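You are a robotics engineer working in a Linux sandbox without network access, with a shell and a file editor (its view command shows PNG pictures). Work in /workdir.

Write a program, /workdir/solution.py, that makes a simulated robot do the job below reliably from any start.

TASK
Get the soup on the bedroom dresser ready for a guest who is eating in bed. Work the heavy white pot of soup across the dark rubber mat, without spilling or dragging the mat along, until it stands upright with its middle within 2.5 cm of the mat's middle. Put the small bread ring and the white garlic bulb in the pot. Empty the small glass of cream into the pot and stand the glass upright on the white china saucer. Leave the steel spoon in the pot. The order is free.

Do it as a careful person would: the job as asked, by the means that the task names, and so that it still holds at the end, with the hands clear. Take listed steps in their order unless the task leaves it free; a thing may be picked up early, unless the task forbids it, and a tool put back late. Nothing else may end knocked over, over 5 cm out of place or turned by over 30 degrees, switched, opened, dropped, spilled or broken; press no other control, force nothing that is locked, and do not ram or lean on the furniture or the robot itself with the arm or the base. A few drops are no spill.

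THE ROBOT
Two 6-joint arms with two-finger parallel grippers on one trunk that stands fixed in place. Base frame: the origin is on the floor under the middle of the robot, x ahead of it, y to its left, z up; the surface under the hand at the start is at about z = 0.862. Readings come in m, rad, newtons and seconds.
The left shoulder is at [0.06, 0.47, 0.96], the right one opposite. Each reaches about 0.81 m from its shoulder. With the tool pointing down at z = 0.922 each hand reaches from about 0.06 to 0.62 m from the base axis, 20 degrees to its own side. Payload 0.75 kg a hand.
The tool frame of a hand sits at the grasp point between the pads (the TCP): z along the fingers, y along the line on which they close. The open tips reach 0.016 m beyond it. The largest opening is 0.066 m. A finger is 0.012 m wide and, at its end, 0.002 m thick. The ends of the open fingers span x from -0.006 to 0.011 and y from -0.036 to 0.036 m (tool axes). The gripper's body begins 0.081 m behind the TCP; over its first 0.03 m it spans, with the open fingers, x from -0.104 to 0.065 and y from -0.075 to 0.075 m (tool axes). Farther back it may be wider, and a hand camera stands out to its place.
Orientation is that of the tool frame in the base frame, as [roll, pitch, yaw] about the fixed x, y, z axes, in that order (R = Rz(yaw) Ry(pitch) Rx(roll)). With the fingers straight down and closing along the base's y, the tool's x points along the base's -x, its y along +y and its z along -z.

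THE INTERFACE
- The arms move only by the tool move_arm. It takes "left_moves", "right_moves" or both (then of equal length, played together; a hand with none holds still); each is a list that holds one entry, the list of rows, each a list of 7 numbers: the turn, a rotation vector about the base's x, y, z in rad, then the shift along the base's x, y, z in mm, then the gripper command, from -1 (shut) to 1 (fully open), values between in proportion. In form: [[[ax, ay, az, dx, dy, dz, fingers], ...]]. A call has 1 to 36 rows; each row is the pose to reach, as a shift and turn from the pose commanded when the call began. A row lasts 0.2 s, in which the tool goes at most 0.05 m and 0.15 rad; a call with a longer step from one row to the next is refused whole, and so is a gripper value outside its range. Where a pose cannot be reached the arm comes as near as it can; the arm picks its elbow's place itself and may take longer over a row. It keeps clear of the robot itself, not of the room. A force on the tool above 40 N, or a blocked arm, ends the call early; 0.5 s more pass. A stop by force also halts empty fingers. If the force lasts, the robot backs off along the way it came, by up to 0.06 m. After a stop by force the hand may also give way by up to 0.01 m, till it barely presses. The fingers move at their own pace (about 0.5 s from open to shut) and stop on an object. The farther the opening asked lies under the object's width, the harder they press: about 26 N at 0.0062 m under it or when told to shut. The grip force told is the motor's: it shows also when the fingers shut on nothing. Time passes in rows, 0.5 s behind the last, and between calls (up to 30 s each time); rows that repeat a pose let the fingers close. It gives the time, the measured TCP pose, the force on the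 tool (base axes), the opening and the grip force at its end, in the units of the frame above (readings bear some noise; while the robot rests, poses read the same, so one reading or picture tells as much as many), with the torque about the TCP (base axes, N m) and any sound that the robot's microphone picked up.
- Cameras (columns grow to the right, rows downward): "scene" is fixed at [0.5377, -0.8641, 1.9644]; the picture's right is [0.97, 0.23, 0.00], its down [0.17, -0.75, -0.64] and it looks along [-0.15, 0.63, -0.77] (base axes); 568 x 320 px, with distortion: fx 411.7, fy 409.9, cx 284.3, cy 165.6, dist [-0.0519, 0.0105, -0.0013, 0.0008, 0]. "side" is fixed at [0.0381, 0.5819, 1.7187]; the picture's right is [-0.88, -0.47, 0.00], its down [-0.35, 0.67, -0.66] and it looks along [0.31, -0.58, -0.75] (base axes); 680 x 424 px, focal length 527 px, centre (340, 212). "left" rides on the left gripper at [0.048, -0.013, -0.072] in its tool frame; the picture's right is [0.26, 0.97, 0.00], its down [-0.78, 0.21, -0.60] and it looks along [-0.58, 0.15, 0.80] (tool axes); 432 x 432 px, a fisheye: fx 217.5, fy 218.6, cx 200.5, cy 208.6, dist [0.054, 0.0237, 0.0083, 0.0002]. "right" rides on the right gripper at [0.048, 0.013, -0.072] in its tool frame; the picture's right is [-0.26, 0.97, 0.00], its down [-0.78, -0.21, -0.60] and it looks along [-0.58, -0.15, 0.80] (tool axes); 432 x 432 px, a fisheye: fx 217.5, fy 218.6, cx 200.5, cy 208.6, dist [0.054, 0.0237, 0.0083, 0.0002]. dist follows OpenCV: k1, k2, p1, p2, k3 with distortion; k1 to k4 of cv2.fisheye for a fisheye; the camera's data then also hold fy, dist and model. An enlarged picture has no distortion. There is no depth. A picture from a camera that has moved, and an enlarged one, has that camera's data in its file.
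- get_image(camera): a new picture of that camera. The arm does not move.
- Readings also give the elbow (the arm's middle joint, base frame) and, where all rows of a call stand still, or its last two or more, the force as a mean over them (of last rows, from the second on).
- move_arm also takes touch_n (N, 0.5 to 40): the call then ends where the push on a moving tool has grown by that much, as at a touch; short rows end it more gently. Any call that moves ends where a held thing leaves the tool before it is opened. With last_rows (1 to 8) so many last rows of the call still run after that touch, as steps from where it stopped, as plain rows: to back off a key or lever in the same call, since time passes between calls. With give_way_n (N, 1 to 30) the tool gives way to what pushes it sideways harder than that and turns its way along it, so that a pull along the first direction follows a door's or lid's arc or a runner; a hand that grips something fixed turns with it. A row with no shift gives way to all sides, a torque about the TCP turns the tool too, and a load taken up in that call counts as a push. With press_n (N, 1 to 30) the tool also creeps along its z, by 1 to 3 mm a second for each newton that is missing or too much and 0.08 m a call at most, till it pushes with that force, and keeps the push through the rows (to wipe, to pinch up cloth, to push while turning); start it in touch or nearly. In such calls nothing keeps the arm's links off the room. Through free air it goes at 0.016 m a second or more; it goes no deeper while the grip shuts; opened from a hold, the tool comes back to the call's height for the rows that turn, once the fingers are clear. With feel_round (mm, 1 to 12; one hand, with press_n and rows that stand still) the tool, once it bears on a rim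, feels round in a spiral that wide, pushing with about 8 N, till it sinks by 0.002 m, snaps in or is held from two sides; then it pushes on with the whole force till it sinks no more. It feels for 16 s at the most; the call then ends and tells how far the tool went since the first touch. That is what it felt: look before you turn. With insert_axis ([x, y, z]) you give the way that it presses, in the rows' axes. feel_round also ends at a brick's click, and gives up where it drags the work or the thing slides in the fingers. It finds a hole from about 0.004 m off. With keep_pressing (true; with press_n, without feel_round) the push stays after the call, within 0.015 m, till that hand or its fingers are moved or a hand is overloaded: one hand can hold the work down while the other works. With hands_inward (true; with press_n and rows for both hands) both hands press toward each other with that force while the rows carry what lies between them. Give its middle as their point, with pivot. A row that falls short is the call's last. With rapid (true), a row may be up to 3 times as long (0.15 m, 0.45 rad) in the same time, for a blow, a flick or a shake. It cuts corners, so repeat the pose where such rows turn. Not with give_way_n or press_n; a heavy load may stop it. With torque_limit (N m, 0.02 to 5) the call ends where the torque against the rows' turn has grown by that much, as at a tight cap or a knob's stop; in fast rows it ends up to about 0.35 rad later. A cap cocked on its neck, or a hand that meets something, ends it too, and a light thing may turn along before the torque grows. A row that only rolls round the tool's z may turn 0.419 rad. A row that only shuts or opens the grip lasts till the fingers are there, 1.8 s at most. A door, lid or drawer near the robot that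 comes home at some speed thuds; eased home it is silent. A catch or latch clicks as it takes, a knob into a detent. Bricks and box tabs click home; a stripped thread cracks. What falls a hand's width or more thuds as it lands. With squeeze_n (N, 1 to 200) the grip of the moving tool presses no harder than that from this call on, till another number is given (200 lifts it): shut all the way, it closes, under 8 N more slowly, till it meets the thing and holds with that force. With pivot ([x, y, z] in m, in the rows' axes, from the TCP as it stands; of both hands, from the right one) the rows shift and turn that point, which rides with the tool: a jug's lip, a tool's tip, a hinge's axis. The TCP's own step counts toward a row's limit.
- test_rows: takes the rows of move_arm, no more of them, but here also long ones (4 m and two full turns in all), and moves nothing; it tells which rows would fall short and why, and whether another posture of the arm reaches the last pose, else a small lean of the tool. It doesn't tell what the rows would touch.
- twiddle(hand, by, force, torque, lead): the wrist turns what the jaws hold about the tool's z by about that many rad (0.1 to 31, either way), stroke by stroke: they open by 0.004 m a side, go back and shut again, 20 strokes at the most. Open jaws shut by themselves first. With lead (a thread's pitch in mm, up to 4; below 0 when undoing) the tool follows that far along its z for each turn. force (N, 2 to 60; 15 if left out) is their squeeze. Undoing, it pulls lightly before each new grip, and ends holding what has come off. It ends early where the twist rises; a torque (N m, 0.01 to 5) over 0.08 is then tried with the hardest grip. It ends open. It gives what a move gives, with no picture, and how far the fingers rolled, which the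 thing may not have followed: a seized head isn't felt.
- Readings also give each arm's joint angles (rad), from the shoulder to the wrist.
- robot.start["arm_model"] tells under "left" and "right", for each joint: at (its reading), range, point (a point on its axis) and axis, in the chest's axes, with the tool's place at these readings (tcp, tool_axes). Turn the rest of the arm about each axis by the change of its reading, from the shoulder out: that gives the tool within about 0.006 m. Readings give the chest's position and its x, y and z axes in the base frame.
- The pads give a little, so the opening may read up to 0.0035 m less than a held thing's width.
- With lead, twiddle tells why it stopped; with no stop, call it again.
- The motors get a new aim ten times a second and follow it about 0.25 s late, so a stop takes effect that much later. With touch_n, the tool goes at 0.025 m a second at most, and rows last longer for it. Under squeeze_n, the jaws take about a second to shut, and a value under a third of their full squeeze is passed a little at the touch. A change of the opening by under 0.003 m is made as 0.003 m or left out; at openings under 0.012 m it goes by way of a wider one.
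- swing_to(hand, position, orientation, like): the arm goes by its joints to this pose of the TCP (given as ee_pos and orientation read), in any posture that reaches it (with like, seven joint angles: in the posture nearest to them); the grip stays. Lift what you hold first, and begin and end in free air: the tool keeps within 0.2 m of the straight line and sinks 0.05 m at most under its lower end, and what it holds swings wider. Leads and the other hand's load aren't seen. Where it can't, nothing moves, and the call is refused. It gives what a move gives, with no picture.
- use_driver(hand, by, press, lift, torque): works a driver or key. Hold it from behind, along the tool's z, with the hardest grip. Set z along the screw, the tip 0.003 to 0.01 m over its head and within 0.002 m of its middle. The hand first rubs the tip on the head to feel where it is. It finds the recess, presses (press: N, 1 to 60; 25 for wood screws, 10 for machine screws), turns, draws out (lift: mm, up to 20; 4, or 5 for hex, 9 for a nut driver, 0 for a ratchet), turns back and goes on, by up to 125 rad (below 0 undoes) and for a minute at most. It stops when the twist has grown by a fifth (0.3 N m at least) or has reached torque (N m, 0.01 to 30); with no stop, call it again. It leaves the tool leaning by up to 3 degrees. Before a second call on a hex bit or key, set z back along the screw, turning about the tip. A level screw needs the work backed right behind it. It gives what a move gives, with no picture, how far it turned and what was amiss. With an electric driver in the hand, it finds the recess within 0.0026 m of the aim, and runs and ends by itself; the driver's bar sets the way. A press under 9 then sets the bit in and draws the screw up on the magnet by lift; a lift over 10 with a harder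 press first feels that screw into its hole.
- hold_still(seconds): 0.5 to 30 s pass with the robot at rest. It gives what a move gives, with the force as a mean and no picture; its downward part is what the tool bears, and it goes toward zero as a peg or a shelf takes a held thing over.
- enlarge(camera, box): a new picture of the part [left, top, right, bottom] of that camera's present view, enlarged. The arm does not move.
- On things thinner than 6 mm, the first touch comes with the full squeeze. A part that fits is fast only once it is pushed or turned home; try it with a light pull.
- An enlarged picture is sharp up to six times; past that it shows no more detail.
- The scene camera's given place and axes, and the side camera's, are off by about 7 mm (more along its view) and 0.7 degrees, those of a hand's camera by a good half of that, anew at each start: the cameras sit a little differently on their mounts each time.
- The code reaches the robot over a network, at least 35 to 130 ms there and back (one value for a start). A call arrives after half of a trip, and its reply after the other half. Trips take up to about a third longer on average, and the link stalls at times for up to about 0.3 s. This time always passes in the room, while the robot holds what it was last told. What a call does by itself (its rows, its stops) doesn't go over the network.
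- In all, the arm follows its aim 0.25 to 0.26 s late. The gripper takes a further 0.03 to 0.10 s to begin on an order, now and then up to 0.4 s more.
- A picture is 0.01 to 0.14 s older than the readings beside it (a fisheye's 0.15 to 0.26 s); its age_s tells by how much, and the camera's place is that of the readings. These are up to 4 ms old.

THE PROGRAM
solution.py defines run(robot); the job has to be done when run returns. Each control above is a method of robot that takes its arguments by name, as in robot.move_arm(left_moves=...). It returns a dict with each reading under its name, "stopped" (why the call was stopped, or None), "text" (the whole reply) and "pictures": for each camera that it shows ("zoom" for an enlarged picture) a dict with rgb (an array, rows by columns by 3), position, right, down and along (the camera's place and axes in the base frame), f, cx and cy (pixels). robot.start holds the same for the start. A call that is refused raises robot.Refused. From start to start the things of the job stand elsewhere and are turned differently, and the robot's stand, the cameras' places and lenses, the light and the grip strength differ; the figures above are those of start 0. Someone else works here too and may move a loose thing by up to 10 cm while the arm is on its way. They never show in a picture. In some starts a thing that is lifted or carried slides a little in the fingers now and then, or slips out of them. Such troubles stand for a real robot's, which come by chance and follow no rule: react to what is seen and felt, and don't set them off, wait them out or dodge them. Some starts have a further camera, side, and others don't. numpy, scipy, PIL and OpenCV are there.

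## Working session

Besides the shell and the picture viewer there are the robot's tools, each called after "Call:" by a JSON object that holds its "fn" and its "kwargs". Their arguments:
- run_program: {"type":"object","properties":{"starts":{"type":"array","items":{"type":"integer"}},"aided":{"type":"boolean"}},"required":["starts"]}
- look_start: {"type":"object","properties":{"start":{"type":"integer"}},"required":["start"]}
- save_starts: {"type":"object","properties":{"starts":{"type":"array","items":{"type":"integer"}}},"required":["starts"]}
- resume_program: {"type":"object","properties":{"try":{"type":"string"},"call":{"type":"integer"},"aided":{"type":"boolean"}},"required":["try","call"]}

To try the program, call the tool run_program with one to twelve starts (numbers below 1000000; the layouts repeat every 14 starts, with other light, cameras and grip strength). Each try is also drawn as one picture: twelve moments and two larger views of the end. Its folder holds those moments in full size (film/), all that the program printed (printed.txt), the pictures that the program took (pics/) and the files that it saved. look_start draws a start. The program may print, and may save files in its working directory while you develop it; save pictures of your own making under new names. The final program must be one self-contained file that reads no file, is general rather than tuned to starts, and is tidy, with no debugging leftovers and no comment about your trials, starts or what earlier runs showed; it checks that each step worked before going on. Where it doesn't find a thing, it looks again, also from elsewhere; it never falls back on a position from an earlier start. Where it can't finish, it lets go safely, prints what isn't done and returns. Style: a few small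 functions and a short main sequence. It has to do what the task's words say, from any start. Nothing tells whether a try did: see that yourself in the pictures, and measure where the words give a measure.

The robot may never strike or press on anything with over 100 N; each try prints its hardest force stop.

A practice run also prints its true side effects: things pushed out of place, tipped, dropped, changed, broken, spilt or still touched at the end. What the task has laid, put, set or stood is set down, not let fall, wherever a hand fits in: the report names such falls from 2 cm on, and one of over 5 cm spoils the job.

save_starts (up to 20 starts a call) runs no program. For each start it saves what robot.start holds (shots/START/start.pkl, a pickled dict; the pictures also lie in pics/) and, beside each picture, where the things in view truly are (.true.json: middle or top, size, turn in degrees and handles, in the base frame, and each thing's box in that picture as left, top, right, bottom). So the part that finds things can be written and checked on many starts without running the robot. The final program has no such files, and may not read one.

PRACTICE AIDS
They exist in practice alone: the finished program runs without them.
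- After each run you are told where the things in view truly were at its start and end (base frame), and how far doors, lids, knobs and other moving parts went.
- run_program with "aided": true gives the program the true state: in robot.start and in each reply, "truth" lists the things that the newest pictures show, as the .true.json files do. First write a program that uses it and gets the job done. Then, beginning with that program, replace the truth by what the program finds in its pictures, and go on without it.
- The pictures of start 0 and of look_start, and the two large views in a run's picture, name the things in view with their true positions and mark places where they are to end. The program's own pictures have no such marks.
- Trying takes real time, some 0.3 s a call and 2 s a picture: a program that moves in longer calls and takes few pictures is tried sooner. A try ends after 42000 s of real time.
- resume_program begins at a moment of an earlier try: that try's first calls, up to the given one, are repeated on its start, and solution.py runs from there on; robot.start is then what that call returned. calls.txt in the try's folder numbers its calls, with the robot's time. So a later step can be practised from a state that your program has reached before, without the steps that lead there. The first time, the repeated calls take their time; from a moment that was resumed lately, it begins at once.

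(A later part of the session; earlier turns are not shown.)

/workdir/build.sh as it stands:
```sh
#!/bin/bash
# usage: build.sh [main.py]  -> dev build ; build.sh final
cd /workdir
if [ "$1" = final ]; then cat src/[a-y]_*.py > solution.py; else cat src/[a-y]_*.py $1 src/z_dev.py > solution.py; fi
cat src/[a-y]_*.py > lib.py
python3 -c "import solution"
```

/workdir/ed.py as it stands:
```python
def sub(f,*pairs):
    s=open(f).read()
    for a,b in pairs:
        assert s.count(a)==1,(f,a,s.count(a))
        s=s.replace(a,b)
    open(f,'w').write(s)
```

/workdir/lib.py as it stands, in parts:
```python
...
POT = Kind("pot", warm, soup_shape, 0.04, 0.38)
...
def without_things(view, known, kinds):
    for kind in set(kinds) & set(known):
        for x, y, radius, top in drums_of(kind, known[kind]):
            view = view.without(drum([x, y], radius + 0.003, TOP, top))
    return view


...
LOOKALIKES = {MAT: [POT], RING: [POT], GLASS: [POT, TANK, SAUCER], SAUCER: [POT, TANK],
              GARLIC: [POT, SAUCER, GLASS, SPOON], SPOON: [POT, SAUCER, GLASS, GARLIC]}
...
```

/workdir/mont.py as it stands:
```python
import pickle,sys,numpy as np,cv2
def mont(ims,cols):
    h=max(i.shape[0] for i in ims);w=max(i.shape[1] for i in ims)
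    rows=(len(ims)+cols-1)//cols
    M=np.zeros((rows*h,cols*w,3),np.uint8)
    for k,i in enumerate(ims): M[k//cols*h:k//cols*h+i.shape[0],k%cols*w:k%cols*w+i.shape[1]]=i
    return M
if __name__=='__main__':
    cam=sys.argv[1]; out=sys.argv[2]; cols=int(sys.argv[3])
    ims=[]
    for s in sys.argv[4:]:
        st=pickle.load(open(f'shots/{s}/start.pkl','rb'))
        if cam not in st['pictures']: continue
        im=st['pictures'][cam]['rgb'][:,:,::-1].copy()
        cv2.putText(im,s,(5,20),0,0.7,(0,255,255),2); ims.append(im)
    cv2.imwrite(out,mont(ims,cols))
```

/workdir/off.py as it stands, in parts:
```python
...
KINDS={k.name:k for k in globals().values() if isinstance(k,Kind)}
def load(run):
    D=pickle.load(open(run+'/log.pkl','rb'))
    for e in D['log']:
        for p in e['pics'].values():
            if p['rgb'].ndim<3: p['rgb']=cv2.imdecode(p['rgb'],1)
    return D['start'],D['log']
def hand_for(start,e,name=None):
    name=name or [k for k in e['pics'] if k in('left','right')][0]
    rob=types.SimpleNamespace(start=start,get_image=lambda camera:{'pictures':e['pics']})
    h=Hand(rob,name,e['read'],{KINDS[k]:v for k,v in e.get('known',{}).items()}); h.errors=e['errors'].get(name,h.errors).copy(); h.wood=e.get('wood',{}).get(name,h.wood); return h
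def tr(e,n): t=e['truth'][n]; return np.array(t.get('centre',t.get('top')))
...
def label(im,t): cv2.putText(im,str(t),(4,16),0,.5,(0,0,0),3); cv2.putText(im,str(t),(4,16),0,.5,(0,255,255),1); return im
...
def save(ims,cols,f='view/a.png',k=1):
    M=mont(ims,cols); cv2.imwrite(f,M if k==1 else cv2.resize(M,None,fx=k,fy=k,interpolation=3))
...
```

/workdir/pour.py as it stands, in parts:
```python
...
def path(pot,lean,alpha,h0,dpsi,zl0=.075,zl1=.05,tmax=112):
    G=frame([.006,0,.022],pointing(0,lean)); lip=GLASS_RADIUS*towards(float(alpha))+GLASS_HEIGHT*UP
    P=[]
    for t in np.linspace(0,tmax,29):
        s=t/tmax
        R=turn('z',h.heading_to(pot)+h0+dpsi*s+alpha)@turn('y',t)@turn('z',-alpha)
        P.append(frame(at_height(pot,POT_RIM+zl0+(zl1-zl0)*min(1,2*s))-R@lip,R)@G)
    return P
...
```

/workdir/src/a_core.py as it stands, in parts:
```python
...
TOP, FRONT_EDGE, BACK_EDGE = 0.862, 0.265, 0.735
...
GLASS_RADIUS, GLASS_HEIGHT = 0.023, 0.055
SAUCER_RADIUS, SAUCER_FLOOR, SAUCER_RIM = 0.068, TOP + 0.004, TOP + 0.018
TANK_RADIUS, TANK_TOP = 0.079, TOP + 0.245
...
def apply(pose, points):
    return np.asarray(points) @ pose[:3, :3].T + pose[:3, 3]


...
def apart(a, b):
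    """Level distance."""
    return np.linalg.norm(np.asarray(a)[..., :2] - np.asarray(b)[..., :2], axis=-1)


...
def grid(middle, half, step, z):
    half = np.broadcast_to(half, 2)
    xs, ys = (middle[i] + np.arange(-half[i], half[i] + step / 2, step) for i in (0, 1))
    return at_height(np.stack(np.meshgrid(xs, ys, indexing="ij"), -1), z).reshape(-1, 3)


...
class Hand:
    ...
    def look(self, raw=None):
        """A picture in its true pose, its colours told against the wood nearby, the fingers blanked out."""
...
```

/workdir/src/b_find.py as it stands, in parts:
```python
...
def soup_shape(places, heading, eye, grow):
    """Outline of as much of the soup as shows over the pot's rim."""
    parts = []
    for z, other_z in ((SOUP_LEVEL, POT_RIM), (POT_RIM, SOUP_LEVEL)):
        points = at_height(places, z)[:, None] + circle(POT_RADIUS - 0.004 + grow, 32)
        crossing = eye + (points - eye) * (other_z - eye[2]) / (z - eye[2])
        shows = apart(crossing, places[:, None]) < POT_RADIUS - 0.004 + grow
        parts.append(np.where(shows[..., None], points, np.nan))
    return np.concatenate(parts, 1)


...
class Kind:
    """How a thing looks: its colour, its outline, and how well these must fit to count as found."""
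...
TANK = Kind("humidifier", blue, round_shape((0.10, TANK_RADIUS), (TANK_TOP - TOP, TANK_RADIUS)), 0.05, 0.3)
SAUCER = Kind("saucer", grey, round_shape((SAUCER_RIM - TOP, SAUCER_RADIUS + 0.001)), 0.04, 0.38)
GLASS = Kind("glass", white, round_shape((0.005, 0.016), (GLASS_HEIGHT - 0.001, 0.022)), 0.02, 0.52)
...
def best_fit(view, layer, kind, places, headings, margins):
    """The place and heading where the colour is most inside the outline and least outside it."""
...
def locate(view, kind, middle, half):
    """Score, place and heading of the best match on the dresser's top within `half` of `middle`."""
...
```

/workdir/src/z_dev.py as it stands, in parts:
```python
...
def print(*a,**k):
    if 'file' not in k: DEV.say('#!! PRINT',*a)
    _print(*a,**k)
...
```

```bash
cd /workdir && python3 - <<'E'
from ed import sub
sub('src/a_core.py',('SAUCER_RIM = 0.068,','SAUCER_RIM = 0.07,'))
sub('src/b_find.py',('SAUCER_RADIUS + 0.001','SAUCER_RADIUS + 0.003'))
E
./build.sh final
cat > sr2.py <<'E'
from off import *
import os,collections
S=collections.defaultdict(list); Hv=collections.defaultdict(list)
for r in sorted(glob.glob('runs/01[45]_*')+glob.glob('runs/023_*')):
    if not os.path.exists(r+'/log.pkl'): continue
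    start,L=load(r); prev={}
    for e in L:
        for nm,mid,half,res in e.get('loc',[]):
            if nm in('saucer','glass','garlic','bread ring','pot') and 'calibrate' not in e['who']:
                K=KINDS[nm]; h=hand_for(start,e); v=h.look(); hov='hover' in e['who']
                if not hov: v=without_things(v,h.known,LOOKALIKES.get(K,[]))
                res=locate(v,K,mid,half)
                if res[0]<.5*K.least: continue
                if hov and nm in prev: Hv[nm].append((apart(res[1],prev[nm])*1e3,res[0]))
                prev[nm]=res[1]; lay=K.colour(v); best=[]
                for g in np.arange(-.004,.0051,.001):
                    k=Kind('s',grey,lambda a,b,c,d:K.shape(a,b,c,d+g),.04,.3)
                    s,p,_=best_fit(v,lay,k,grid(res[1],.007,.001,TOP),[0.],(.001,.002,.003)); best.append((s,g,p))
                s,g,p=max(best,key=lambda x:x[0]); S[nm,'hover' if hov else 'far' if 'sightings' in e['who'] else 'close'].append((g*1e3,apart(p,res[1])*1e3,res[0]))
for k in sorted(S): a=np.array(S[k]); print(k,len(a),'grow %.1f+-%.1f'%(a[:,0].mean(),a[:,0].std()),'shift mean %.1f max %.1f'%(a[:,1].mean(),a[:,1].max()),'score min %.2f med %.2f'%(a[:,2].min(),np.median(a[:,2])))
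for k in Hv: print(k,'hover-close mm',np.sort(np.array(Hv[k])[:,0]).round(1))
E
python3 sr2.py
```

```text
('bread ring', 'close') 19 grow 1.9+-1.0 shift mean 1.0 max 5.4 score min 0.48 med 0.97
('bread ring', 'far') 17 grow 2.2+-1.0 shift mean 1.5 max 8.1 score min 0.54 med 0.88
('bread ring', 'hover') 17 grow 1.9+-1.2 shift mean 1.4 max 7.3 score min 0.37 med 0.98
('garlic', 'close') 17 grow -1.5+-0.8 shift mean 1.1 max 5.1 score min 0.87 med 0.96
('garlic', 'far') 22 grow -2.0+-2.0 shift mean 2.9 max 7.8 score min 0.47 med 0.93
('garlic', 'hover') 14 grow -1.4+-0.6 shift mean 1.1 max 3.0 score min 0.82 med 0.97
('glass', 'close') 22 grow -0.0+-0.9 shift mean 0.7 max 3.2 score min 0.64 med 0.80
('glass', 'far') 22 grow 0.0+-0.8 shift mean 0.3 max 2.0 score min 0.72 med 0.87
('glass', 'hover') 22 grow -0.4+-1.4 shift mean 1.4 max 3.2 score min 0.63 med 0.77
('pot', 'close') 142 grow 4.3+-0.7 shift mean 5.0 max 7.1 score min 0.65 med 0.84
('pot', 'far') 64 grow 3.3+-0.7 shift mean 3.9 max 6.3 score min 0.77 med 0.91
('saucer', 'close') 44 grow -0.1+-0.7 shift mean 0.7 max 2.2 score min 0.50 med 0.79
('saucer', 'far') 22 grow 0.9+-0.5 shift mean 0.5 max 1.4 score min 0.73 med 0.89
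('saucer', 'hover') 22 grow 0.3+-0.9 shift mean 0.6 max 2.8 score min 0.67 med 0.75
glass hover-close mm [0.  0.  0.  0.  0.  0.6 0.6 0.6 0.6 0.8 0.8 1.2 1.2 1.2 1.2 1.8 1.8 2.  2.8 2.8 3.7 6.3]
saucer hover-close mm [0.  0.  0.  0.  1.1 1.1 1.1 1.6 1.6 2.2 2.2 2.2 2.2 2.5 2.5 2.5 2.5 3.5 3.5 3.5 4.6 5.6]
bread ring hover-close mm [0.  0.4 0.4 0.4 0.4 0.4 0.6 0.6 0.6 0.6 0.9 0.9 1.  1.3 1.4 2.  6.9]
garlic hover-close mm [0.  0.  0.  0.6 0.6 0.6 0.6 0.6 0.8 0.8 0.8 1.2 1.8 2. ]
```

```bash
cd /workdir && cat > sr3.py <<'E'
from off import *
import os,collections
S=collections.defaultdict(list)
for r in sorted(glob.glob('runs/01[2345]_*')):
    if not os.path.exists(r+'/log.pkl'): continue
    start,L=load(r)
    for e in L:
        for nm,mid,half,res in e.get('loc',[]):
            if nm=='pot' and 'calibrate' not in e['who'] and 'mat' in e['known']:
                h=hand_for(start,e); v=h.look(); t=tr(e,'small enamel pot')-tr(e,'bar mat'); t=apply(e['known']['mat'],t); row=[]
                for g in(0,.002,.004):
                    k=Kind('s',warm,lambda a,b,c,d:POT.shape(a,b,c,d+g),.04,.3); s,p,_=locate(v,k,t,.04); row+=[*((p-t)[:2]*1e3),s*100]
                w=e['who'].split('>'); S[h.name,w[0],w[1][:9]].append(row)
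for k in sorted(S):
    a=np.array(S[k]); print(k,len(a),' | '.join('x %.1f+-%.1f y %.1f+-%.1f s%.0f'%(a[:,i].mean(),a[:,i].std(),a[:,i+1].mean(),a[:,i+1].std(),a[:,i+2].min()) for i in(0,3,6)))
E
python3 sr3.py
```

```text
('left', 'look_round', 'sightings') 21 x -1.0+-1.9 y -1.0+-2.3 s93 | x -0.6+-1.4 y -2.2+-1.0 s99 | x 0.3+-2.0 y -2.9+-1.3 s96
('left', 'pour_cream', 'look_at_p') 21 x -2.0+-2.1 y 1.7+-2.3 s70 | x -1.3+-1.2 y 0.5+-0.9 s70 | x -0.4+-1.7 y -0.1+-0.6 s69
('left', 'pour_cream', 'soup_is_c') 21 x -2.6+-2.6 y 1.5+-2.8 s68 | x -0.8+-1.6 y 2.4+-0.8 s70 | x -0.2+-1.2 y -0.1+-0.7 s70
('right', 'add_garlic', 'lay_in_po') 42 x 4.2+-1.6 y 4.5+-2.4 s75 | x 3.0+-1.6 y 2.4+-2.0 s89 | x 1.5+-1.4 y 0.6+-1.1 s91
('right', 'add_ring', 'lay_in_po') 42 x 3.7+-1.7 y 3.4+-2.5 s71 | x 2.2+-1.9 y 1.9+-2.2 s79 | x 0.9+-1.4 y 0.3+-1.0 s78
('right', 'add_spoon', 'check_in_') 21 x 5.7+-2.3 y 4.5+-2.6 s77 | x 4.3+-1.9 y 2.0+-1.9 s89 | x 2.4+-1.6 y 0.8+-1.1 s90
('right', 'add_spoon', 'look_at_p') 21 x 2.3+-1.6 y 6.6+-2.1 s80 | x 1.5+-1.4 y 4.4+-1.2 s90 | x 0.4+-1.2 y 2.1+-1.1 s88
('right', 'centre_pot', 'pot_is_ce') 63 x 2.3+-2.1 y 2.9+-3.5 s73 | x 1.5+-1.6 y 1.4+-1.8 s89 | x 2.0+-1.1 y 1.8+-1.7 s92
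('right', 'centre_pot', 'pull_pot') 27 x 3.9+-1.9 y 2.1+-4.3 s12 | x 2.2+-2.3 y 0.4+-4.2 s15 | x 1.2+-2.7 y -1.1+-3.4 s14
```

```bash
cd /workdir && sed -i 's/POT_RADIUS - 0.004 + grow/POT_RADIUS + grow/' src/b_find.py && grep -n 'POT_RADIUS + grow' src/b_find.py && ./build.sh final && cp solution.py final_v3.py && diff final_v2.py final_v3.py
```

```text
49:        points = at_height(places, z)[:, None] + circle(POT_RADIUS + grow, 32)
51:        shows = apart(crossing, places[:, None]) < POT_RADIUS + grow
21c21
< SAUCER_RADIUS, SAUCER_FLOOR, SAUCER_RIM = 0.068, TOP + 0.004, TOP + 0.018
---
> SAUCER_RADIUS, SAUCER_FLOOR, SAUCER_RIM = 0.07, TOP + 0.004, TOP + 0.018
406c406
<         points = at_height(places, z)[:, None] + circle(POT_RADIUS - 0.004 + grow, 32)
---
>         points = at_height(places, z)[:, None] + circle(POT_RADIUS + grow, 32)
408c408
<         shows = apart(crossing, places[:, None]) < POT_RADIUS - 0.004 + grow
---
>         shows = apart(crossing, places[:, None]) < POT_RADIUS + grow
447c447
< SAUCER = Kind("saucer", grey, round_shape((SAUCER_RIM - TOP, SAUCER_RADIUS + 0.001)), 0.04, 0.38)
---
> SAUCER = Kind("saucer", grey, round_shape((SAUCER_RIM - TOP, SAUCER_RADIUS + 0.003)), 0.04, 0.38)
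```

Call:
{"fn": "run_program", "kwargs": {"starts": [56,57,58,59,60,61,62]}}

```text
start 56: the program ran to its end; ended at 497 s after 320 calls; force stops 0; side effects: none; picture: runs/025_start56/film.png
truly, at the start (base frame, m): small enamel pot middle [0.42, 0.03, 0.908], turned 0.0 degrees; bar mat middle [0.42, -0.05, 0.864], turned -90.0 degrees; hard bread ring middle [0.375, -0.279, 0.867], turned -116.0 degrees; small pot top [0.42, 0.03, 0.87], turned 0.0 degrees; garlic middle [0.427, -0.381, 0.882], turned 21.0 degrees; small glass middle [0.337, 0.261, 0.89], turned 117.0 degrees; saucer top [0.51, 0.2, 0.866], turned -90.0 degrees; soup spoon middle [0.591, -0.067, 0.866], turned -90.0 degrees; humidifier dial middle [0.375, 0.42, 0.906], turned to 0.0 degrees (shut 0.0, open 90.0); air humidifier middle [0.494, 0.4, 1.009], turned -90.0 degrees; lid middle [0.6, 0.55, 1.055], turned -90.0 degrees; desk fan vanes middle [0.531, -0.71, 1.082], turned to 0.0 degrees (shut 0.0, open 180.0); phone charging pad middle [0.528, -0.5, 0.867], turned -90.0 degrees; bottle of soft water middle [0.6, 0.55, 0.961], turned -90.0 degrees; battery charger middle [0.525, -0.3, 0.877], turned -90.0 degrees; battery charger right spring contact middle [0.566, -0.319, 0.888], slid to -0.0 (shut 0.0, open 0.004)
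truly, at the end (base frame, m): small enamel pot middle [0.42, -0.047, 0.908], turned -1.0 degrees; bar mat middle [0.42, -0.051, 0.864], turned -90.0 degrees; hard bread ring middle [0.413, -0.076, 0.89], turned -102.0 degrees; small pot top [0.42, -0.047, 0.87], turned -1.0 degrees; garlic middle [0.422, -0.016, 0.89], turned 90.0 degrees; small glass middle [0.507, 0.202, 0.894], turned 144.0 degrees; saucer top [0.51, 0.2, 0.866], turned -90.0 degrees; soup spoon middle [0.407, -0.057, 0.917], turned -76.0 degrees; humidifier dial middle [0.375, 0.42, 0.906], turned to 0.0 degrees (shut 0.0, open 90.0); air humidifier middle [0.494, 0.4, 1.009], turned -90.0 degrees; battery charger middle [0.525, -0.3, 0.877], turned -90.0 degrees; lid middle [0.6, 0.55, 1.055], turned -90.0 degrees; radio tuning knob middle [0.599, -0.339, 1.445], turned to 0.0 degrees (shut 0.0, open 270.0); radio volume knob middle [0.599, -0.299, 1.445], turned to 0.0 degrees (shut 0.0, open 270.0); battery charger right spring contact middle [0.566, -0.319, 0.888], slid to -0.0 (shut 0.0, open 0.004); battery charger middle spring contact middle [0.566, -0.3, 0.888], slid to -0.0 (shut 0.0, open 0.004)
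truly, parts that move: humidifier dial turns from 0 (shut) to 90 (open) degrees: 0 at the start, 0 to 0 on the way, 0 at the end; desk fan vanes turns from 0 (shut) to 180 (open) degrees: 0 at the start, 0 to 0 on the way, 0 at the end; battery charger right spring contact slides from 0 (shut) to 4 (open) mm: -0 at the start, -0 to -0 on the way, -0 at the end; battery charger left spring contact slides from 0 (shut) to 4 (open) mm: -0 at the start, -0 to -0 on the way, -0 at the end; battery charger middle spring contact slides from 0 (shut) to 4 (open) mm: -0 at the start, -0 to -0 on the way, -0 at the end; radio tuning knob turns from 0 (shut) to 270 (open) degrees: 0 at the start, 0 to 0 on the way, 0 at the end; left dresser top drawer slides from 0 (shut) to 300 (open) mm: 0 at the start, 0 to 0 on the way, 0 at the end; radio volume knob turns from 0 (shut) to 270 (open) degrees: 0 at the start, 0 to 0 on the way, 0 at the end
add_spoon: the spoon is not in the fingers

start 57: the program ran to its end; ended at 401 s after 271 calls; force stops 0; side effects: none; picture: runs/025_start57/film.png
truly, at the start (base frame, m): small enamel pot middle [0.42, 0.03, 0.908], turned 0.0 degrees; bar mat middle [0.42, -0.05, 0.864], turned -90.0 degrees; hard bread ring middle [0.294, -0.285, 0.867], turned -76.0 degrees; small pot top [0.42, 0.03, 0.87], turned 0.0 degrees; garlic middle [0.39, -0.379, 0.882], turned 88.0 degrees; small glass middle [0.375, 0.161, 0.89], turned 97.0 degrees; saucer top [0.497, 0.2, 0.866], turned 9.0 degrees; soup spoon middle [0.591, -0.068, 0.866], turned -90.0 degrees; humidifier dial middle [0.375, 0.42, 0.906], turned to 0.0 degrees (shut 0.0, open 90.0); air humidifier middle [0.494, 0.4, 1.009], turned -90.0 degrees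; lid middle [0.6, 0.55, 1.055], turned -90.0 degrees; bottle of soft water middle [0.6, 0.55, 0.961], turned -90.0 degrees; radio volume knob middle [0.599, -0.299, 1.445], turned to 0.0 degrees (shut 0.0, open 270.0); battery charger middle [0.525, -0.3, 0.877], turned -90.0 degrees; radio tuning knob middle [0.599, -0.339, 1.445], turned to 0.0 degrees (shut 0.0, open 270.0); battery charger left spring contact middle [0.566, -0.281, 0.888], slid to -0.0 (shut 0.0, open 0.004)
truly, at the end (base frame, m): small enamel pot middle [0.419, -0.048, 0.908], turned 0.0 degrees; bar mat middle [0.42, -0.051, 0.864], turned -90.0 degrees; hard bread ring middle [0.443, -0.088, 0.89], turned -96.0 degrees; small pot top [0.419, -0.048, 0.87], turned 0.0 degrees; garlic middle [0.421, -0.015, 0.89], turned 152.0 degrees; small glass middle [0.497, 0.203, 0.894], turned 135.0 degrees; saucer top [0.497, 0.2, 0.866], turned 9.0 degrees; soup spoon middle [0.398, -0.06, 0.919], turned -74.0 degrees; humidifier dial middle [0.375, 0.42, 0.906], turned to 0.0 degrees (shut 0.0, open 90.0); air humidifier middle [0.494, 0.4, 1.009], turned -90.0 degrees; battery charger middle [0.525, -0.3, 0.877], turned -90.0 degrees; lid middle [0.6, 0.55, 1.055], turned -90.0 degrees; saucer middle [0.497, 0.2, 0.872], turned 9.0 degrees; radio tuning knob middle [0.599, -0.339, 1.445], turned to 0.0 degrees (shut 0.0, open 270.0); phone charging pad middle [0.528, -0.5, 0.867], turned -90.0 degrees; radio volume knob middle [0.599, -0.299, 1.445], turned to 0.0 degrees (shut 0.0, open 270.0)
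truly, parts that move: humidifier dial turns from 0 (shut) to 90 (open) degrees: 0 at the start, 0 to 0 on the way, 0 at the end; radio volume knob turns from 0 (shut) to 270 (open) degrees: 0 at the start, 0 to 0 on the way, 0 at the end; radio tuning knob turns from 0 (shut) to 270 (open) degrees: 0 at the start, 0 to 0 on the way, 0 at the end; battery charger left spring contact slides from 0 (shut) to 4 (open) mm: -0 at the start, -0 to -0 on the way, -0 at the end; battery charger middle spring contact slides from 0 (shut) to 4 (open) mm: -0 at the start, -0 to -0 on the way, -0 at the end; battery charger right spring contact slides from 0 (shut) to 4 (open) mm: -0 at the start, -0 to -0 on the way, -0 at the end; left dresser top drawer slides from 0 (shut) to 300 (open) mm: 0 at the start, 0 to 0 on the way, 0 at the end; right dresser top drawer slides from 0 (shut) to 300 (open) mm: 0 at the start, 0 to 0 on the way, 0 at the end

start 58: the program ran to its end; ended at 413 s after 283 calls; force stops 0; side effects: none; picture: runs/025_start58/film.png
truly, at the start (base frame, m): small enamel pot middle [0.42, -0.02, 0.908], turned 0.0 degrees; bar mat middle [0.42, -0.1, 0.864], turned -90.0 degrees; hard bread ring middle [0.294, -0.448, 0.867], turned -118.0 degrees; small pot top [0.42, -0.02, 0.87], turned 0.0 degrees; garlic middle [0.419, -0.305, 0.882], turned 83.0 degrees; small glass middle [0.323, 0.166, 0.89], turned 141.0 degrees; saucer top [0.468, 0.145, 0.866], turned 82.0 degrees; soup spoon middle [0.591, -0.118, 0.866], turned -90.0 degrees; humidifier dial middle [0.375, 0.37, 0.906], turned to 0.0 degrees (shut 0.0, open 90.0); lid middle [0.6, 0.5, 1.055], turned -90.0 degrees; air humidifier middle [0.494, 0.35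, 1.009], turned -90.0 degrees; bottle of soft water middle [0.6, 0.5, 0.961], turned -90.0 degrees; home preserves book middle [0.628, 0.422, 1.496], turned -90.0 degrees
truly, at the end (base frame, m): small enamel pot middle [0.418, -0.101, 0.908], turned 2.0 degrees; bar mat middle [0.42, -0.101, 0.864], turned -90.0 degrees; hard bread ring middle [0.41, -0.142, 0.89], turned -60.0 degrees; small pot top [0.418, -0.101, 0.87], turned 2.0 degrees; garlic middle [0.418, -0.072, 0.89], turned 135.0 degrees; small glass middle [0.466, 0.147, 0.894], turned 166.0 degrees; saucer top [0.468, 0.145, 0.866], turned 82.0 degrees; soup spoon middle [0.406, -0.11, 0.916], turned -73.0 degrees; humidifier dial middle [0.375, 0.37, 0.906], turned to 0.0 degrees (shut 0.0, open 90.0); air humidifier middle [0.494, 0.35, 1.009], turned -90.0 degrees; lid middle [0.6, 0.5, 1.055], turned -90.0 degrees; battery charger middle [0.525, -0.35, 0.877], turned -90.0 degrees; battery charger middle spring contact middle [0.566, -0.35, 0.888], slid to -0.0 (shut 0.0, open 0.004); battery charger right spring contact middle [0.566, -0.369, 0.888], slid to -0.0 (shut 0.0, open 0.004); battery charger left spring contact middle [0.566, -0.331, 0.888], slid to -0.0 (shut 0.0, open 0.004); radio volume knob middle [0.599, -0.349, 1.445], turned to 0.0 degrees (shut 0.0, open 270.0)
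truly, parts that move: humidifier dial turns from 0 (shut) to 90 (open) degrees: 0 at the start, 0 to 0 on the way, 0 at the end; battery charger left spring contact slides from 0 (shut) to 4 (open) mm: -0 at the start, -0 to -0 on the way, -0 at the end; battery charger middle spring contact slides from 0 (shut) to 4 (open) mm: -0 at the start, -0 to -0 on the way, -0 at the end; battery charger right spring contact slides from 0 (shut) to 4 (open) mm: -0 at the start, -0 to -0 on the way, -0 at the end; radio volume knob turns from 0 (shut) to 270 (open) degrees: 0 at the start, 0 to 0 on the way, 0 at the end; left dresser top drawer slides from 0 (shut) to 300 (open) mm: 0 at the start, 0 to 0 on the way, 0 at the end; right dresser top drawer slides from 0 (shut) to 300 (open) mm: 0 at the start, 0 to 0 on the way, 0 at the end

start 59: the program ran to its end; ended at 396 s after 272 calls; force stops 0; side effects: none; picture: runs/025_start59/film.png
truly, at the start (base frame, m): small enamel pot middle [0.42, 0.03, 0.908], turned 0.0 degrees; bar mat middle [0.42, -0.05, 0.864], turned -90.0 degrees; hard bread ring middle [0.316, -0.332, 0.867], turned -124.0 degrees; small pot top [0.42, 0.03, 0.87], turned 0.0 degrees; garlic middle [0.42, -0.29, 0.882], turned 112.0 degrees; small glass middle [0.314, 0.153, 0.89], turned 12.0 degrees; saucer top [0.508, 0.194, 0.866], turned 95.0 degrees; soup spoon middle [0.591, -0.067, 0.866], turned -90.0 degrees; humidifier dial middle [0.375, 0.42, 0.906], turned to 0.0 degrees (shut 0.0, open 90.0); air humidifier middle [0.494, 0.4, 1.009], turned -90.0 degrees; lid middle [0.6, 0.55, 1.055], turned -90.0 degrees; desk fan vanes middle [0.531, -0.71, 1.082], turned to 0.0 degrees (shut 0.0, open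 180.0); phone charging pad middle [0.528, -0.5, 0.867], turned -90.0 degrees; bottle of soft water middle [0.6, 0.55, 0.961], turned -90.0 degrees; battery charger middle [0.525, -0.3, 0.877], turned -90.0 degrees; desk fan speed dial middle [0.515, -0.71, 0.909], turned to 0.0 degrees (shut 0.0, open 120.0)
truly, at the end (base frame, m): small enamel pot middle [0.418, -0.052, 0.908], turned 4.0 degrees; bar mat middle [0.42, -0.05, 0.864], turned -90.0 degrees; hard bread ring middle [0.421, -0.087, 0.891], turned -76.0 degrees; small pot top [0.418, -0.052, 0.87], turned 4.0 degrees; garlic middle [0.42, -0.027, 0.89], turned 170.0 degrees; small glass middle [0.507, 0.196, 0.894], turned 42.0 degrees; saucer top [0.508, 0.194, 0.866], turned 95.0 degrees; soup spoon middle [0.402, -0.066, 0.918], turned -74.0 degrees; humidifier dial middle [0.375, 0.42, 0.906], turned to 0.0 degrees (shut 0.0, open 90.0); air humidifier middle [0.494, 0.4, 1.009], turned -90.0 degrees; battery charger middle [0.525, -0.3, 0.877], turned -90.0 degrees; radio tuning knob middle [0.599, -0.339, 1.445], turned to 0.0 degrees (shut 0.0, open 270.0); battery charger right spring contact middle [0.566, -0.319, 0.888], slid to -0.0 (shut 0.0, open 0.004); radio volume knob middle [0.599, -0.299, 1.445], turned to 0.0 degrees (shut 0.0, open 270.0); battery charger middle spring contact middle [0.566, -0.3, 0.888], slid to -0.0 (shut 0.0, open 0.004); battery charger left spring contact middle [0.566, -0.281, 0.888], slid to -0.0 (shut 0.0, open 0.004)
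truly, parts that move: humidifier dial turns from 0 (shut) to 90 (open) degrees: 0 at the start, 0 to 0 on the way, 0 at the end; desk fan vanes turns from 0 (shut) to 180 (open) degrees: 0 at the start, 0 to 0 on the way, 0 at the end; desk fan speed dial turns from 0 (shut) to 120 (open) degrees: 0 at the start, 0 to 0 on the way, 0 at the end; battery charger left spring contact slides from 0 (shut) to 4 (open) mm: -0 at the start, -0 to -0 on the way, -0 at the end; battery charger middle spring contact slides from 0 (shut) to 4 (open) mm: -0 at the start, -0 to -0 on the way, -0 at the end; battery charger right spring contact slides from 0 (shut) to 4 (open) mm: -0 at the start, -0 to -0 on the way, -0 at the end; radio tuning knob turns from 0 (shut) to 270 (open) degrees: 0 at the start, 0 to 0 on the way, 0 at the end; radio volume knob turns from 0 (shut) to 270 (open) degrees: 0 at the start, 0 to 0 on the way, 0 at the end

start 60: the program ran to its end; ended at 498 s after 341 calls; force stops 0; side effects: small glass tipped; spilled 40 ml or g; something was spilt; picture: runs/025_start60/film.png
truly, at the start (base frame, m): small enamel pot middle [0.42, 0.03, 0.908], turned 0.0 degrees; bar mat middle [0.42, -0.05, 0.864], turned -90.0 degrees; hard bread ring middle [0.367, -0.314, 0.867], turned 31.0 degrees; small pot top [0.42, 0.03, 0.87], turned 0.0 degrees; garlic middle [0.437, -0.278, 0.882], turned -90.0 degrees; small glass middle [0.379, 0.204, 0.89], turned -139.0 degrees; saucer top [0.638, 0.18, 0.866], turned -92.0 degrees; soup spoon middle [0.591, -0.067, 0.866], turned -90.0 degrees; humidifier dial middle [0.375, 0.42, 0.906], turned to 0.0 degrees (shut 0.0, open 90.0); air humidifier middle [0.494, 0.4, 1.009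], turned -90.0 degrees; lid middle [0.6, 0.55, 1.055], turned -90.0 degrees; desk fan vanes middle [0.531, -0.71, 1.082], turned to 0.0 degrees (shut 0.0, open 180.0); phone charging pad middle [0.528, -0.5, 0.867], turned -90.0 degrees; bottle of soft water middle [0.6, 0.55, 0.961], turned -90.0 degrees; battery charger middle [0.525, -0.3, 0.877], turned -90.0 degrees; desk fan speed dial middle [0.515, -0.71, 0.909], turned to 0.0 degrees (shut 0.0, open 120.0)
truly, at the end (base frame, m): small enamel pot middle [0.423, -0.044, 0.908], turned 0.0 degrees; bar mat middle [0.42, -0.051, 0.864], turned -90.0 degrees; hard bread ring middle [0.412, -0.075, 0.888], turned 47.0 degrees; small pot top [0.423, -0.044, 0.87], turned 0.0 degrees; garlic middle [0.424, -0.015, 0.89], turned -15.0 degrees; small glass middle [0.439, 0.168, 0.882], turned -131.0 degrees; saucer top [0.638, 0.18, 0.866], turned -92.0 degrees; soup spoon middle [0.406, -0.058, 0.918], turned -77.0 degrees; humidifier dial middle [0.375, 0.42, 0.906], turned to 0.0 degrees (shut 0.0, open 90.0); air humidifier middle [0.494, 0.4, 1.009], turned -90.0 degrees; battery charger middle [0.525, -0.3, 0.877], turned -90.0 degrees; radio tuning knob middle [0.599, -0.339, 1.445], turned to 0.0 degrees (shut 0.0, open 270.0); battery charger right spring contact middle [0.566, -0.319, 0.888], slid to -0.0 (shut 0.0, open 0.004); battery charger middle spring contact middle [0.566, -0.3, 0.888], slid to -0.0 (shut 0.0, open 0.004); radio volume knob middle [0.599, -0.299, 1.445], turned to 0.0 degrees (shut 0.0, open 270.0); battery charger left spring contact middle [0.566, -0.281, 0.888], slid to -0.0 (shut 0.0, open 0.004)
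truly, parts that move: humidifier dial turns from 0 (shut) to 90 (open) degrees: 0 at the start, 0 to 0 on the way, 0 at the end; desk fan vanes turns from 0 (shut) to 180 (open) degrees: 0 at the start, 0 to 0 on the way, 0 at the end; desk fan speed dial turns from 0 (shut) to 120 (open) degrees: 0 at the start, 0 to 0 on the way, 0 at the end; battery charger left spring contact slides from 0 (shut) to 4 (open) mm: -0 at the start, -0 to -0 on the way, -0 at the end; battery charger middle spring contact slides from 0 (shut) to 4 (open) mm: -0 at the start, -0 to -0 on the way, -0 at the end; battery charger right spring contact slides from 0 (shut) to 4 (open) mm: -0 at the start, -0 to -0 on the way, -0 at the end; left dresser top drawer slides from 0 (shut) to 300 (open) mm: 0 at the start, 0 to 0 on the way, 0 at the end; radio volume knob turns from 0 (shut) to 270 (open) degrees: 0 at the start, 0 to 0 on the way, 0 at the end
pour_cream: the left hand was stopped in row 6 (left hand): the held thing left the tool; the commanded pose is now the measured one
pour_cream: the glass is not found
pour_cream: the glass is not found
pour_cream: the glass is not found
Not done: pour cream
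stand_glass: the glass is not found
stand_glass: the glass is not found
stand_glass: the glass is not found
stand_glass: the glass is not found
Not done: stand glass
lay_spoon_aside: the right hand was stopped in row 4 (right hand): the held thing left the tool; the commanded pose is now the measured one

start 61: the program ran to its end; ended at 417 s after 281 calls; force stops 0; side effects: none; picture: runs/025_start61/film.png
truly, at the start (base frame, m): small enamel pot middle [0.42, -0.02, 0.908], turned 0.0 degrees; bar mat middle [0.42, -0.1, 0.864], turned -90.0 degrees; hard bread ring middle [0.435, -0.364, 0.867], turned -1.0 degrees; small pot top [0.42, -0.02, 0.87], turned 0.0 degrees; garlic middle [0.362, -0.414, 0.882], turned -105.0 degrees; small glass middle [0.309, 0.149, 0.89], turned -27.0 degrees; saucer top [0.51, 0.15, 0.866], turned -90.0 degrees; soup spoon middle [0.591, -0.117, 0.866], turned -90.0 degrees; humidifier dial middle [0.375, 0.37, 0.906], turned to 0.0 degrees (shut 0.0, open 90.0); lid middle [0.6, 0.5, 1.055], turned -90.0 degrees; air humidifier middle [0.494, 0.35, 1.009], turned -90.0 degrees; bottle of soft water middle [0.6, 0.5, 0.961], turned -90.0 degrees; radio volume knob middle [0.599, -0.349, 1.445], turned to 0.0 degrees (shut 0.0, open 270.0); battery charger middle [0.525, -0.35, 0.877], turned -90.0 degrees; radio tuning knob middle [0.599, -0.389, 1.445], turned to 0.0 degrees (shut 0.0, open 270.0); battery charger left spring contact middle [0.566, -0.331, 0.888], slid to -0.0 (shut 0.0, open 0.004)
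truly, at the end (base frame, m): small enamel pot middle [0.418, -0.1, 0.908], turned 1.0 degrees; bar mat middle [0.42, -0.103, 0.864], turned -90.0 degrees; hard bread ring middle [0.415, -0.13, 0.89], turned 20.0 degrees; small pot top [0.418, -0.1, 0.87], turned 1.0 degrees; garlic middle [0.432, -0.062, 0.89], turned -36.0 degrees; small glass middle [0.508, 0.152, 0.894], turned 7.0 degrees; saucer top [0.51, 0.15, 0.866], turned -90.0 degrees; soup spoon middle [0.403, -0.11, 0.917], turned -77.0 degrees; humidifier dial middle [0.375, 0.37, 0.906], turned to 0.0 degrees (shut 0.0, open 90.0); air humidifier middle [0.494, 0.35, 1.009], turned -90.0 degrees; lid middle [0.6, 0.5, 1.055], turned -90.0 degrees; battery charger middle [0.525, -0.35, 0.877], turned -90.0 degrees; battery charger right spring contact middle [0.566, -0.369, 0.888], slid to -0.0 (shut 0.0, open 0.004); battery charger left spring contact middle [0.566, -0.331, 0.888], slid to -0.0 (shut 0.0, open 0.004); radio volume knob middle [0.599, -0.349, 1.445], turned to 0.0 degrees (shut 0.0, open 270.0); radio tuning knob middle [0.599, -0.389, 1.445], turned to 0.0 degrees (shut 0.0, open 270.0)
truly, parts that move: humidifier dial turns from 0 (shut) to 90 (open) degrees: 0 at the start, 0 to 0 on the way, 0 at the end; radio volume knob turns from 0 (shut) to 270 (open) degrees: 0 at the start, 0 to 0 on the way, 0 at the end; radio tuning knob turns from 0 (shut) to 270 (open) degrees: 0 at the start, 0 to 0 on the way, 0 at the end; battery charger left spring contact slides from 0 (shut) to 4 (open) mm: -0 at the start, -0 to -0 on the way, -0 at the end; battery charger right spring contact slides from 0 (shut) to 4 (open) mm: -0 at the start, -0 to -0 on the way, -0 at the end; battery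 charger middle spring contact slides from 0 (shut) to 4 (open) mm: -0 at the start, -0 to -0 on the way, -0 at the end; left dresser top drawer slides from 0 (shut) to 300 (open) mm: 0 at the start, 0 to 0 on the way, 0 at the end; right dresser top drawer slides from 0 (shut) to 300 (open) mm: 0 at the start, 0 to 0 on the way, 0 at the end
add_spoon: the right hand was stopped in row 6 (right hand): the held thing left the tool; the commanded pose is now the measured one

start 62: the program ran to its end; ended at 452 s after 295 calls; force stops 0; side effects: none; picture: runs/025_start62/film.png
truly, at the start (base frame, m): small enamel pot middle [0.42, 0.03, 0.908], turned 0.0 degrees; bar mat middle [0.42, -0.05, 0.864], turned -90.0 degrees; hard bread ring middle [0.299, -0.326, 0.867], turned 118.0 degrees; garlic middle [0.41, -0.39, 0.882], turned -126.0 degrees; small glass middle [0.306, 0.276, 0.89], turned 130.0 degrees; saucer top [0.566, 0.187, 0.866], turned 179.0 degrees; soup spoon middle [0.591, -0.067, 0.866], turned -90.0 degrees; humidifier dial middle [0.375, 0.42, 0.906], turned to 0.0 degrees (shut 0.0, open 90.0); air humidifier middle [0.494, 0.4, 1.009], turned -90.0 degrees; lid middle [0.6, 0.55, 1.055], turned -90.0 degrees; bottle of soft water middle [0.6, 0.55, 0.961], turned -90.0 degrees
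truly, at the end (base frame, m): small enamel pot middle [0.421, -0.047, 0.908], turned 1.0 degrees; bar mat middle [0.42, -0.051, 0.864], turned -90.0 degrees; hard bread ring middle [0.438, -0.089, 0.89], turned -170.0 degrees; small pot top [0.421, -0.047, 0.87], turned 1.0 degrees; garlic middle [0.424, -0.026, 0.89], turned -66.0 degrees; small glass middle [0.565, 0.19, 0.894], turned 134.0 degrees; saucer top [0.566, 0.187, 0.866], turned 179.0 degrees; soup spoon middle [0.401, -0.058, 0.919], turned -74.0 degrees; humidifier dial middle [0.375, 0.42, 0.906], turned to 0.0 degrees (shut 0.0, open 90.0); air humidifier middle [0.494, 0.4, 1.009], turned -90.0 degrees; battery charger middle [0.525, -0.3, 0.877], turned -90.0 degrees; radio tuning knob middle [0.599, -0.339, 1.445], turned to 0.0 degrees (shut 0.0, open 270.0); battery charger right spring contact middle [0.566, -0.319, 0.888], slid to -0.0 (shut 0.0, open 0.004); radio volume knob middle [0.599, -0.299, 1.445], turned to 0.0 degrees (shut 0.0, open 270.0); battery charger middle spring contact middle [0.566, -0.3, 0.888], slid to -0.0 (shut 0.0, open 0.004); battery charger left spring contact middle [0.566, -0.281, 0.888], slid to -0.0 (shut 0.0, open 0.004)
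truly, parts that move: humidifier dial turns from 0 (shut) to 90 (open) degrees: 0 at the start, 0 to 0 on the way, 0 at the end; battery charger left spring contact slides from 0 (shut) to 4 (open) mm: -0 at the start, -0 to -0 on the way, -0 at the end; radio volume knob turns from 0 (shut) to 270 (open) degrees: 0 at the start, 0 to 0 on the way, 0 at the end; battery charger middle spring contact slides from 0 (shut) to 4 (open) mm: -0 at the start, -0 to -0 on the way, -0 at the end; battery charger right spring contact slides from 0 (shut) to 4 (open) mm: -0 at the start, -0 to -0 on the way, -0 at the end; radio tuning knob turns from 0 (shut) to 270 (open) degrees: 0 at the start, 0 to 0 on the way, 0 at the end; left dresser top drawer slides from 0 (shut) to 300 (open) mm: 0 at the start, 0 to 0 on the way, 0 at the end; right dresser top drawer slides from 0 (shut) to 300 (open) mm: 0 at the start, 0 to 0 on the way, 0 at the end
add_ring: the bread ring is no longer in its place
```

```bash
cd /workdir; cmp solution.py final_v3.py; ls runs | tail -9; ls runs/025_start60/pics | grep left.png | tr '\n' ' '; sed -n 36,62p runs/025_start60/calls.txt | tr '\n' ';'; python3 - <<'E'
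from off import *
fs=sorted(glob.glob('runs/025_start60/pics/*left.png'))[10:16]
save([label(cv2.imread(f),f[-12:]) for f in fs],3,'/tmp/a.png')
E
```

```text
024_start54
024_start55
025_start56
025_start57
025_start58
025_start59
025_start60
025_start61
025_start62
000_left.png 024_left.png 027_left.png 029_left.png 032_left.png 034_left.png 037_left.png 041_left.png 043_left.png 044_left.png 045_left.png 051_left.png 052_left.png 068_left.png 070_left.png 073_left.png 075_left.png 080_left.png 082_left.png 085_left.png 087_left.png 092_left.png 094_left.png 096_left.png 099_left.png 104_left.png 107_left.png 109_left.png 111_left.png 116_left.png 118_left.png 121_left.png 123_left.png 127_left.png 130_left.png 132_left.png 134_left.png 139_left.png 141_left.png 143_left.png 146_left.png 36 69.2 s get_image;37 70.3 s move_arm;38 73.1 s move_arm;39 74.9 s move_arm;40 76.3 s move_arm;41 76.4 s get_image;42 76.5 s get_image;43 78.1 s move_arm;44 79.5 s move_arm;45 80.9 s move_arm;46 83.9 s move_arm;47 85.0 s move_arm;48 86.8 s move_arm;49 89.1 s move_arm;50 90.5 s move_arm;51 92.1 s move_arm;52 93.1 s move_arm;53 95.8 s move_arm;54 95.9 s get_image;55 98.8 s move_arm;56 98.9 s get_image;57 102.5 s move_arm;58 102.5 s get_image;59 106.1 s move_arm;60 106.1 s get_image;61 107.3 s move_arm;62 108.0 s move_arm;
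```

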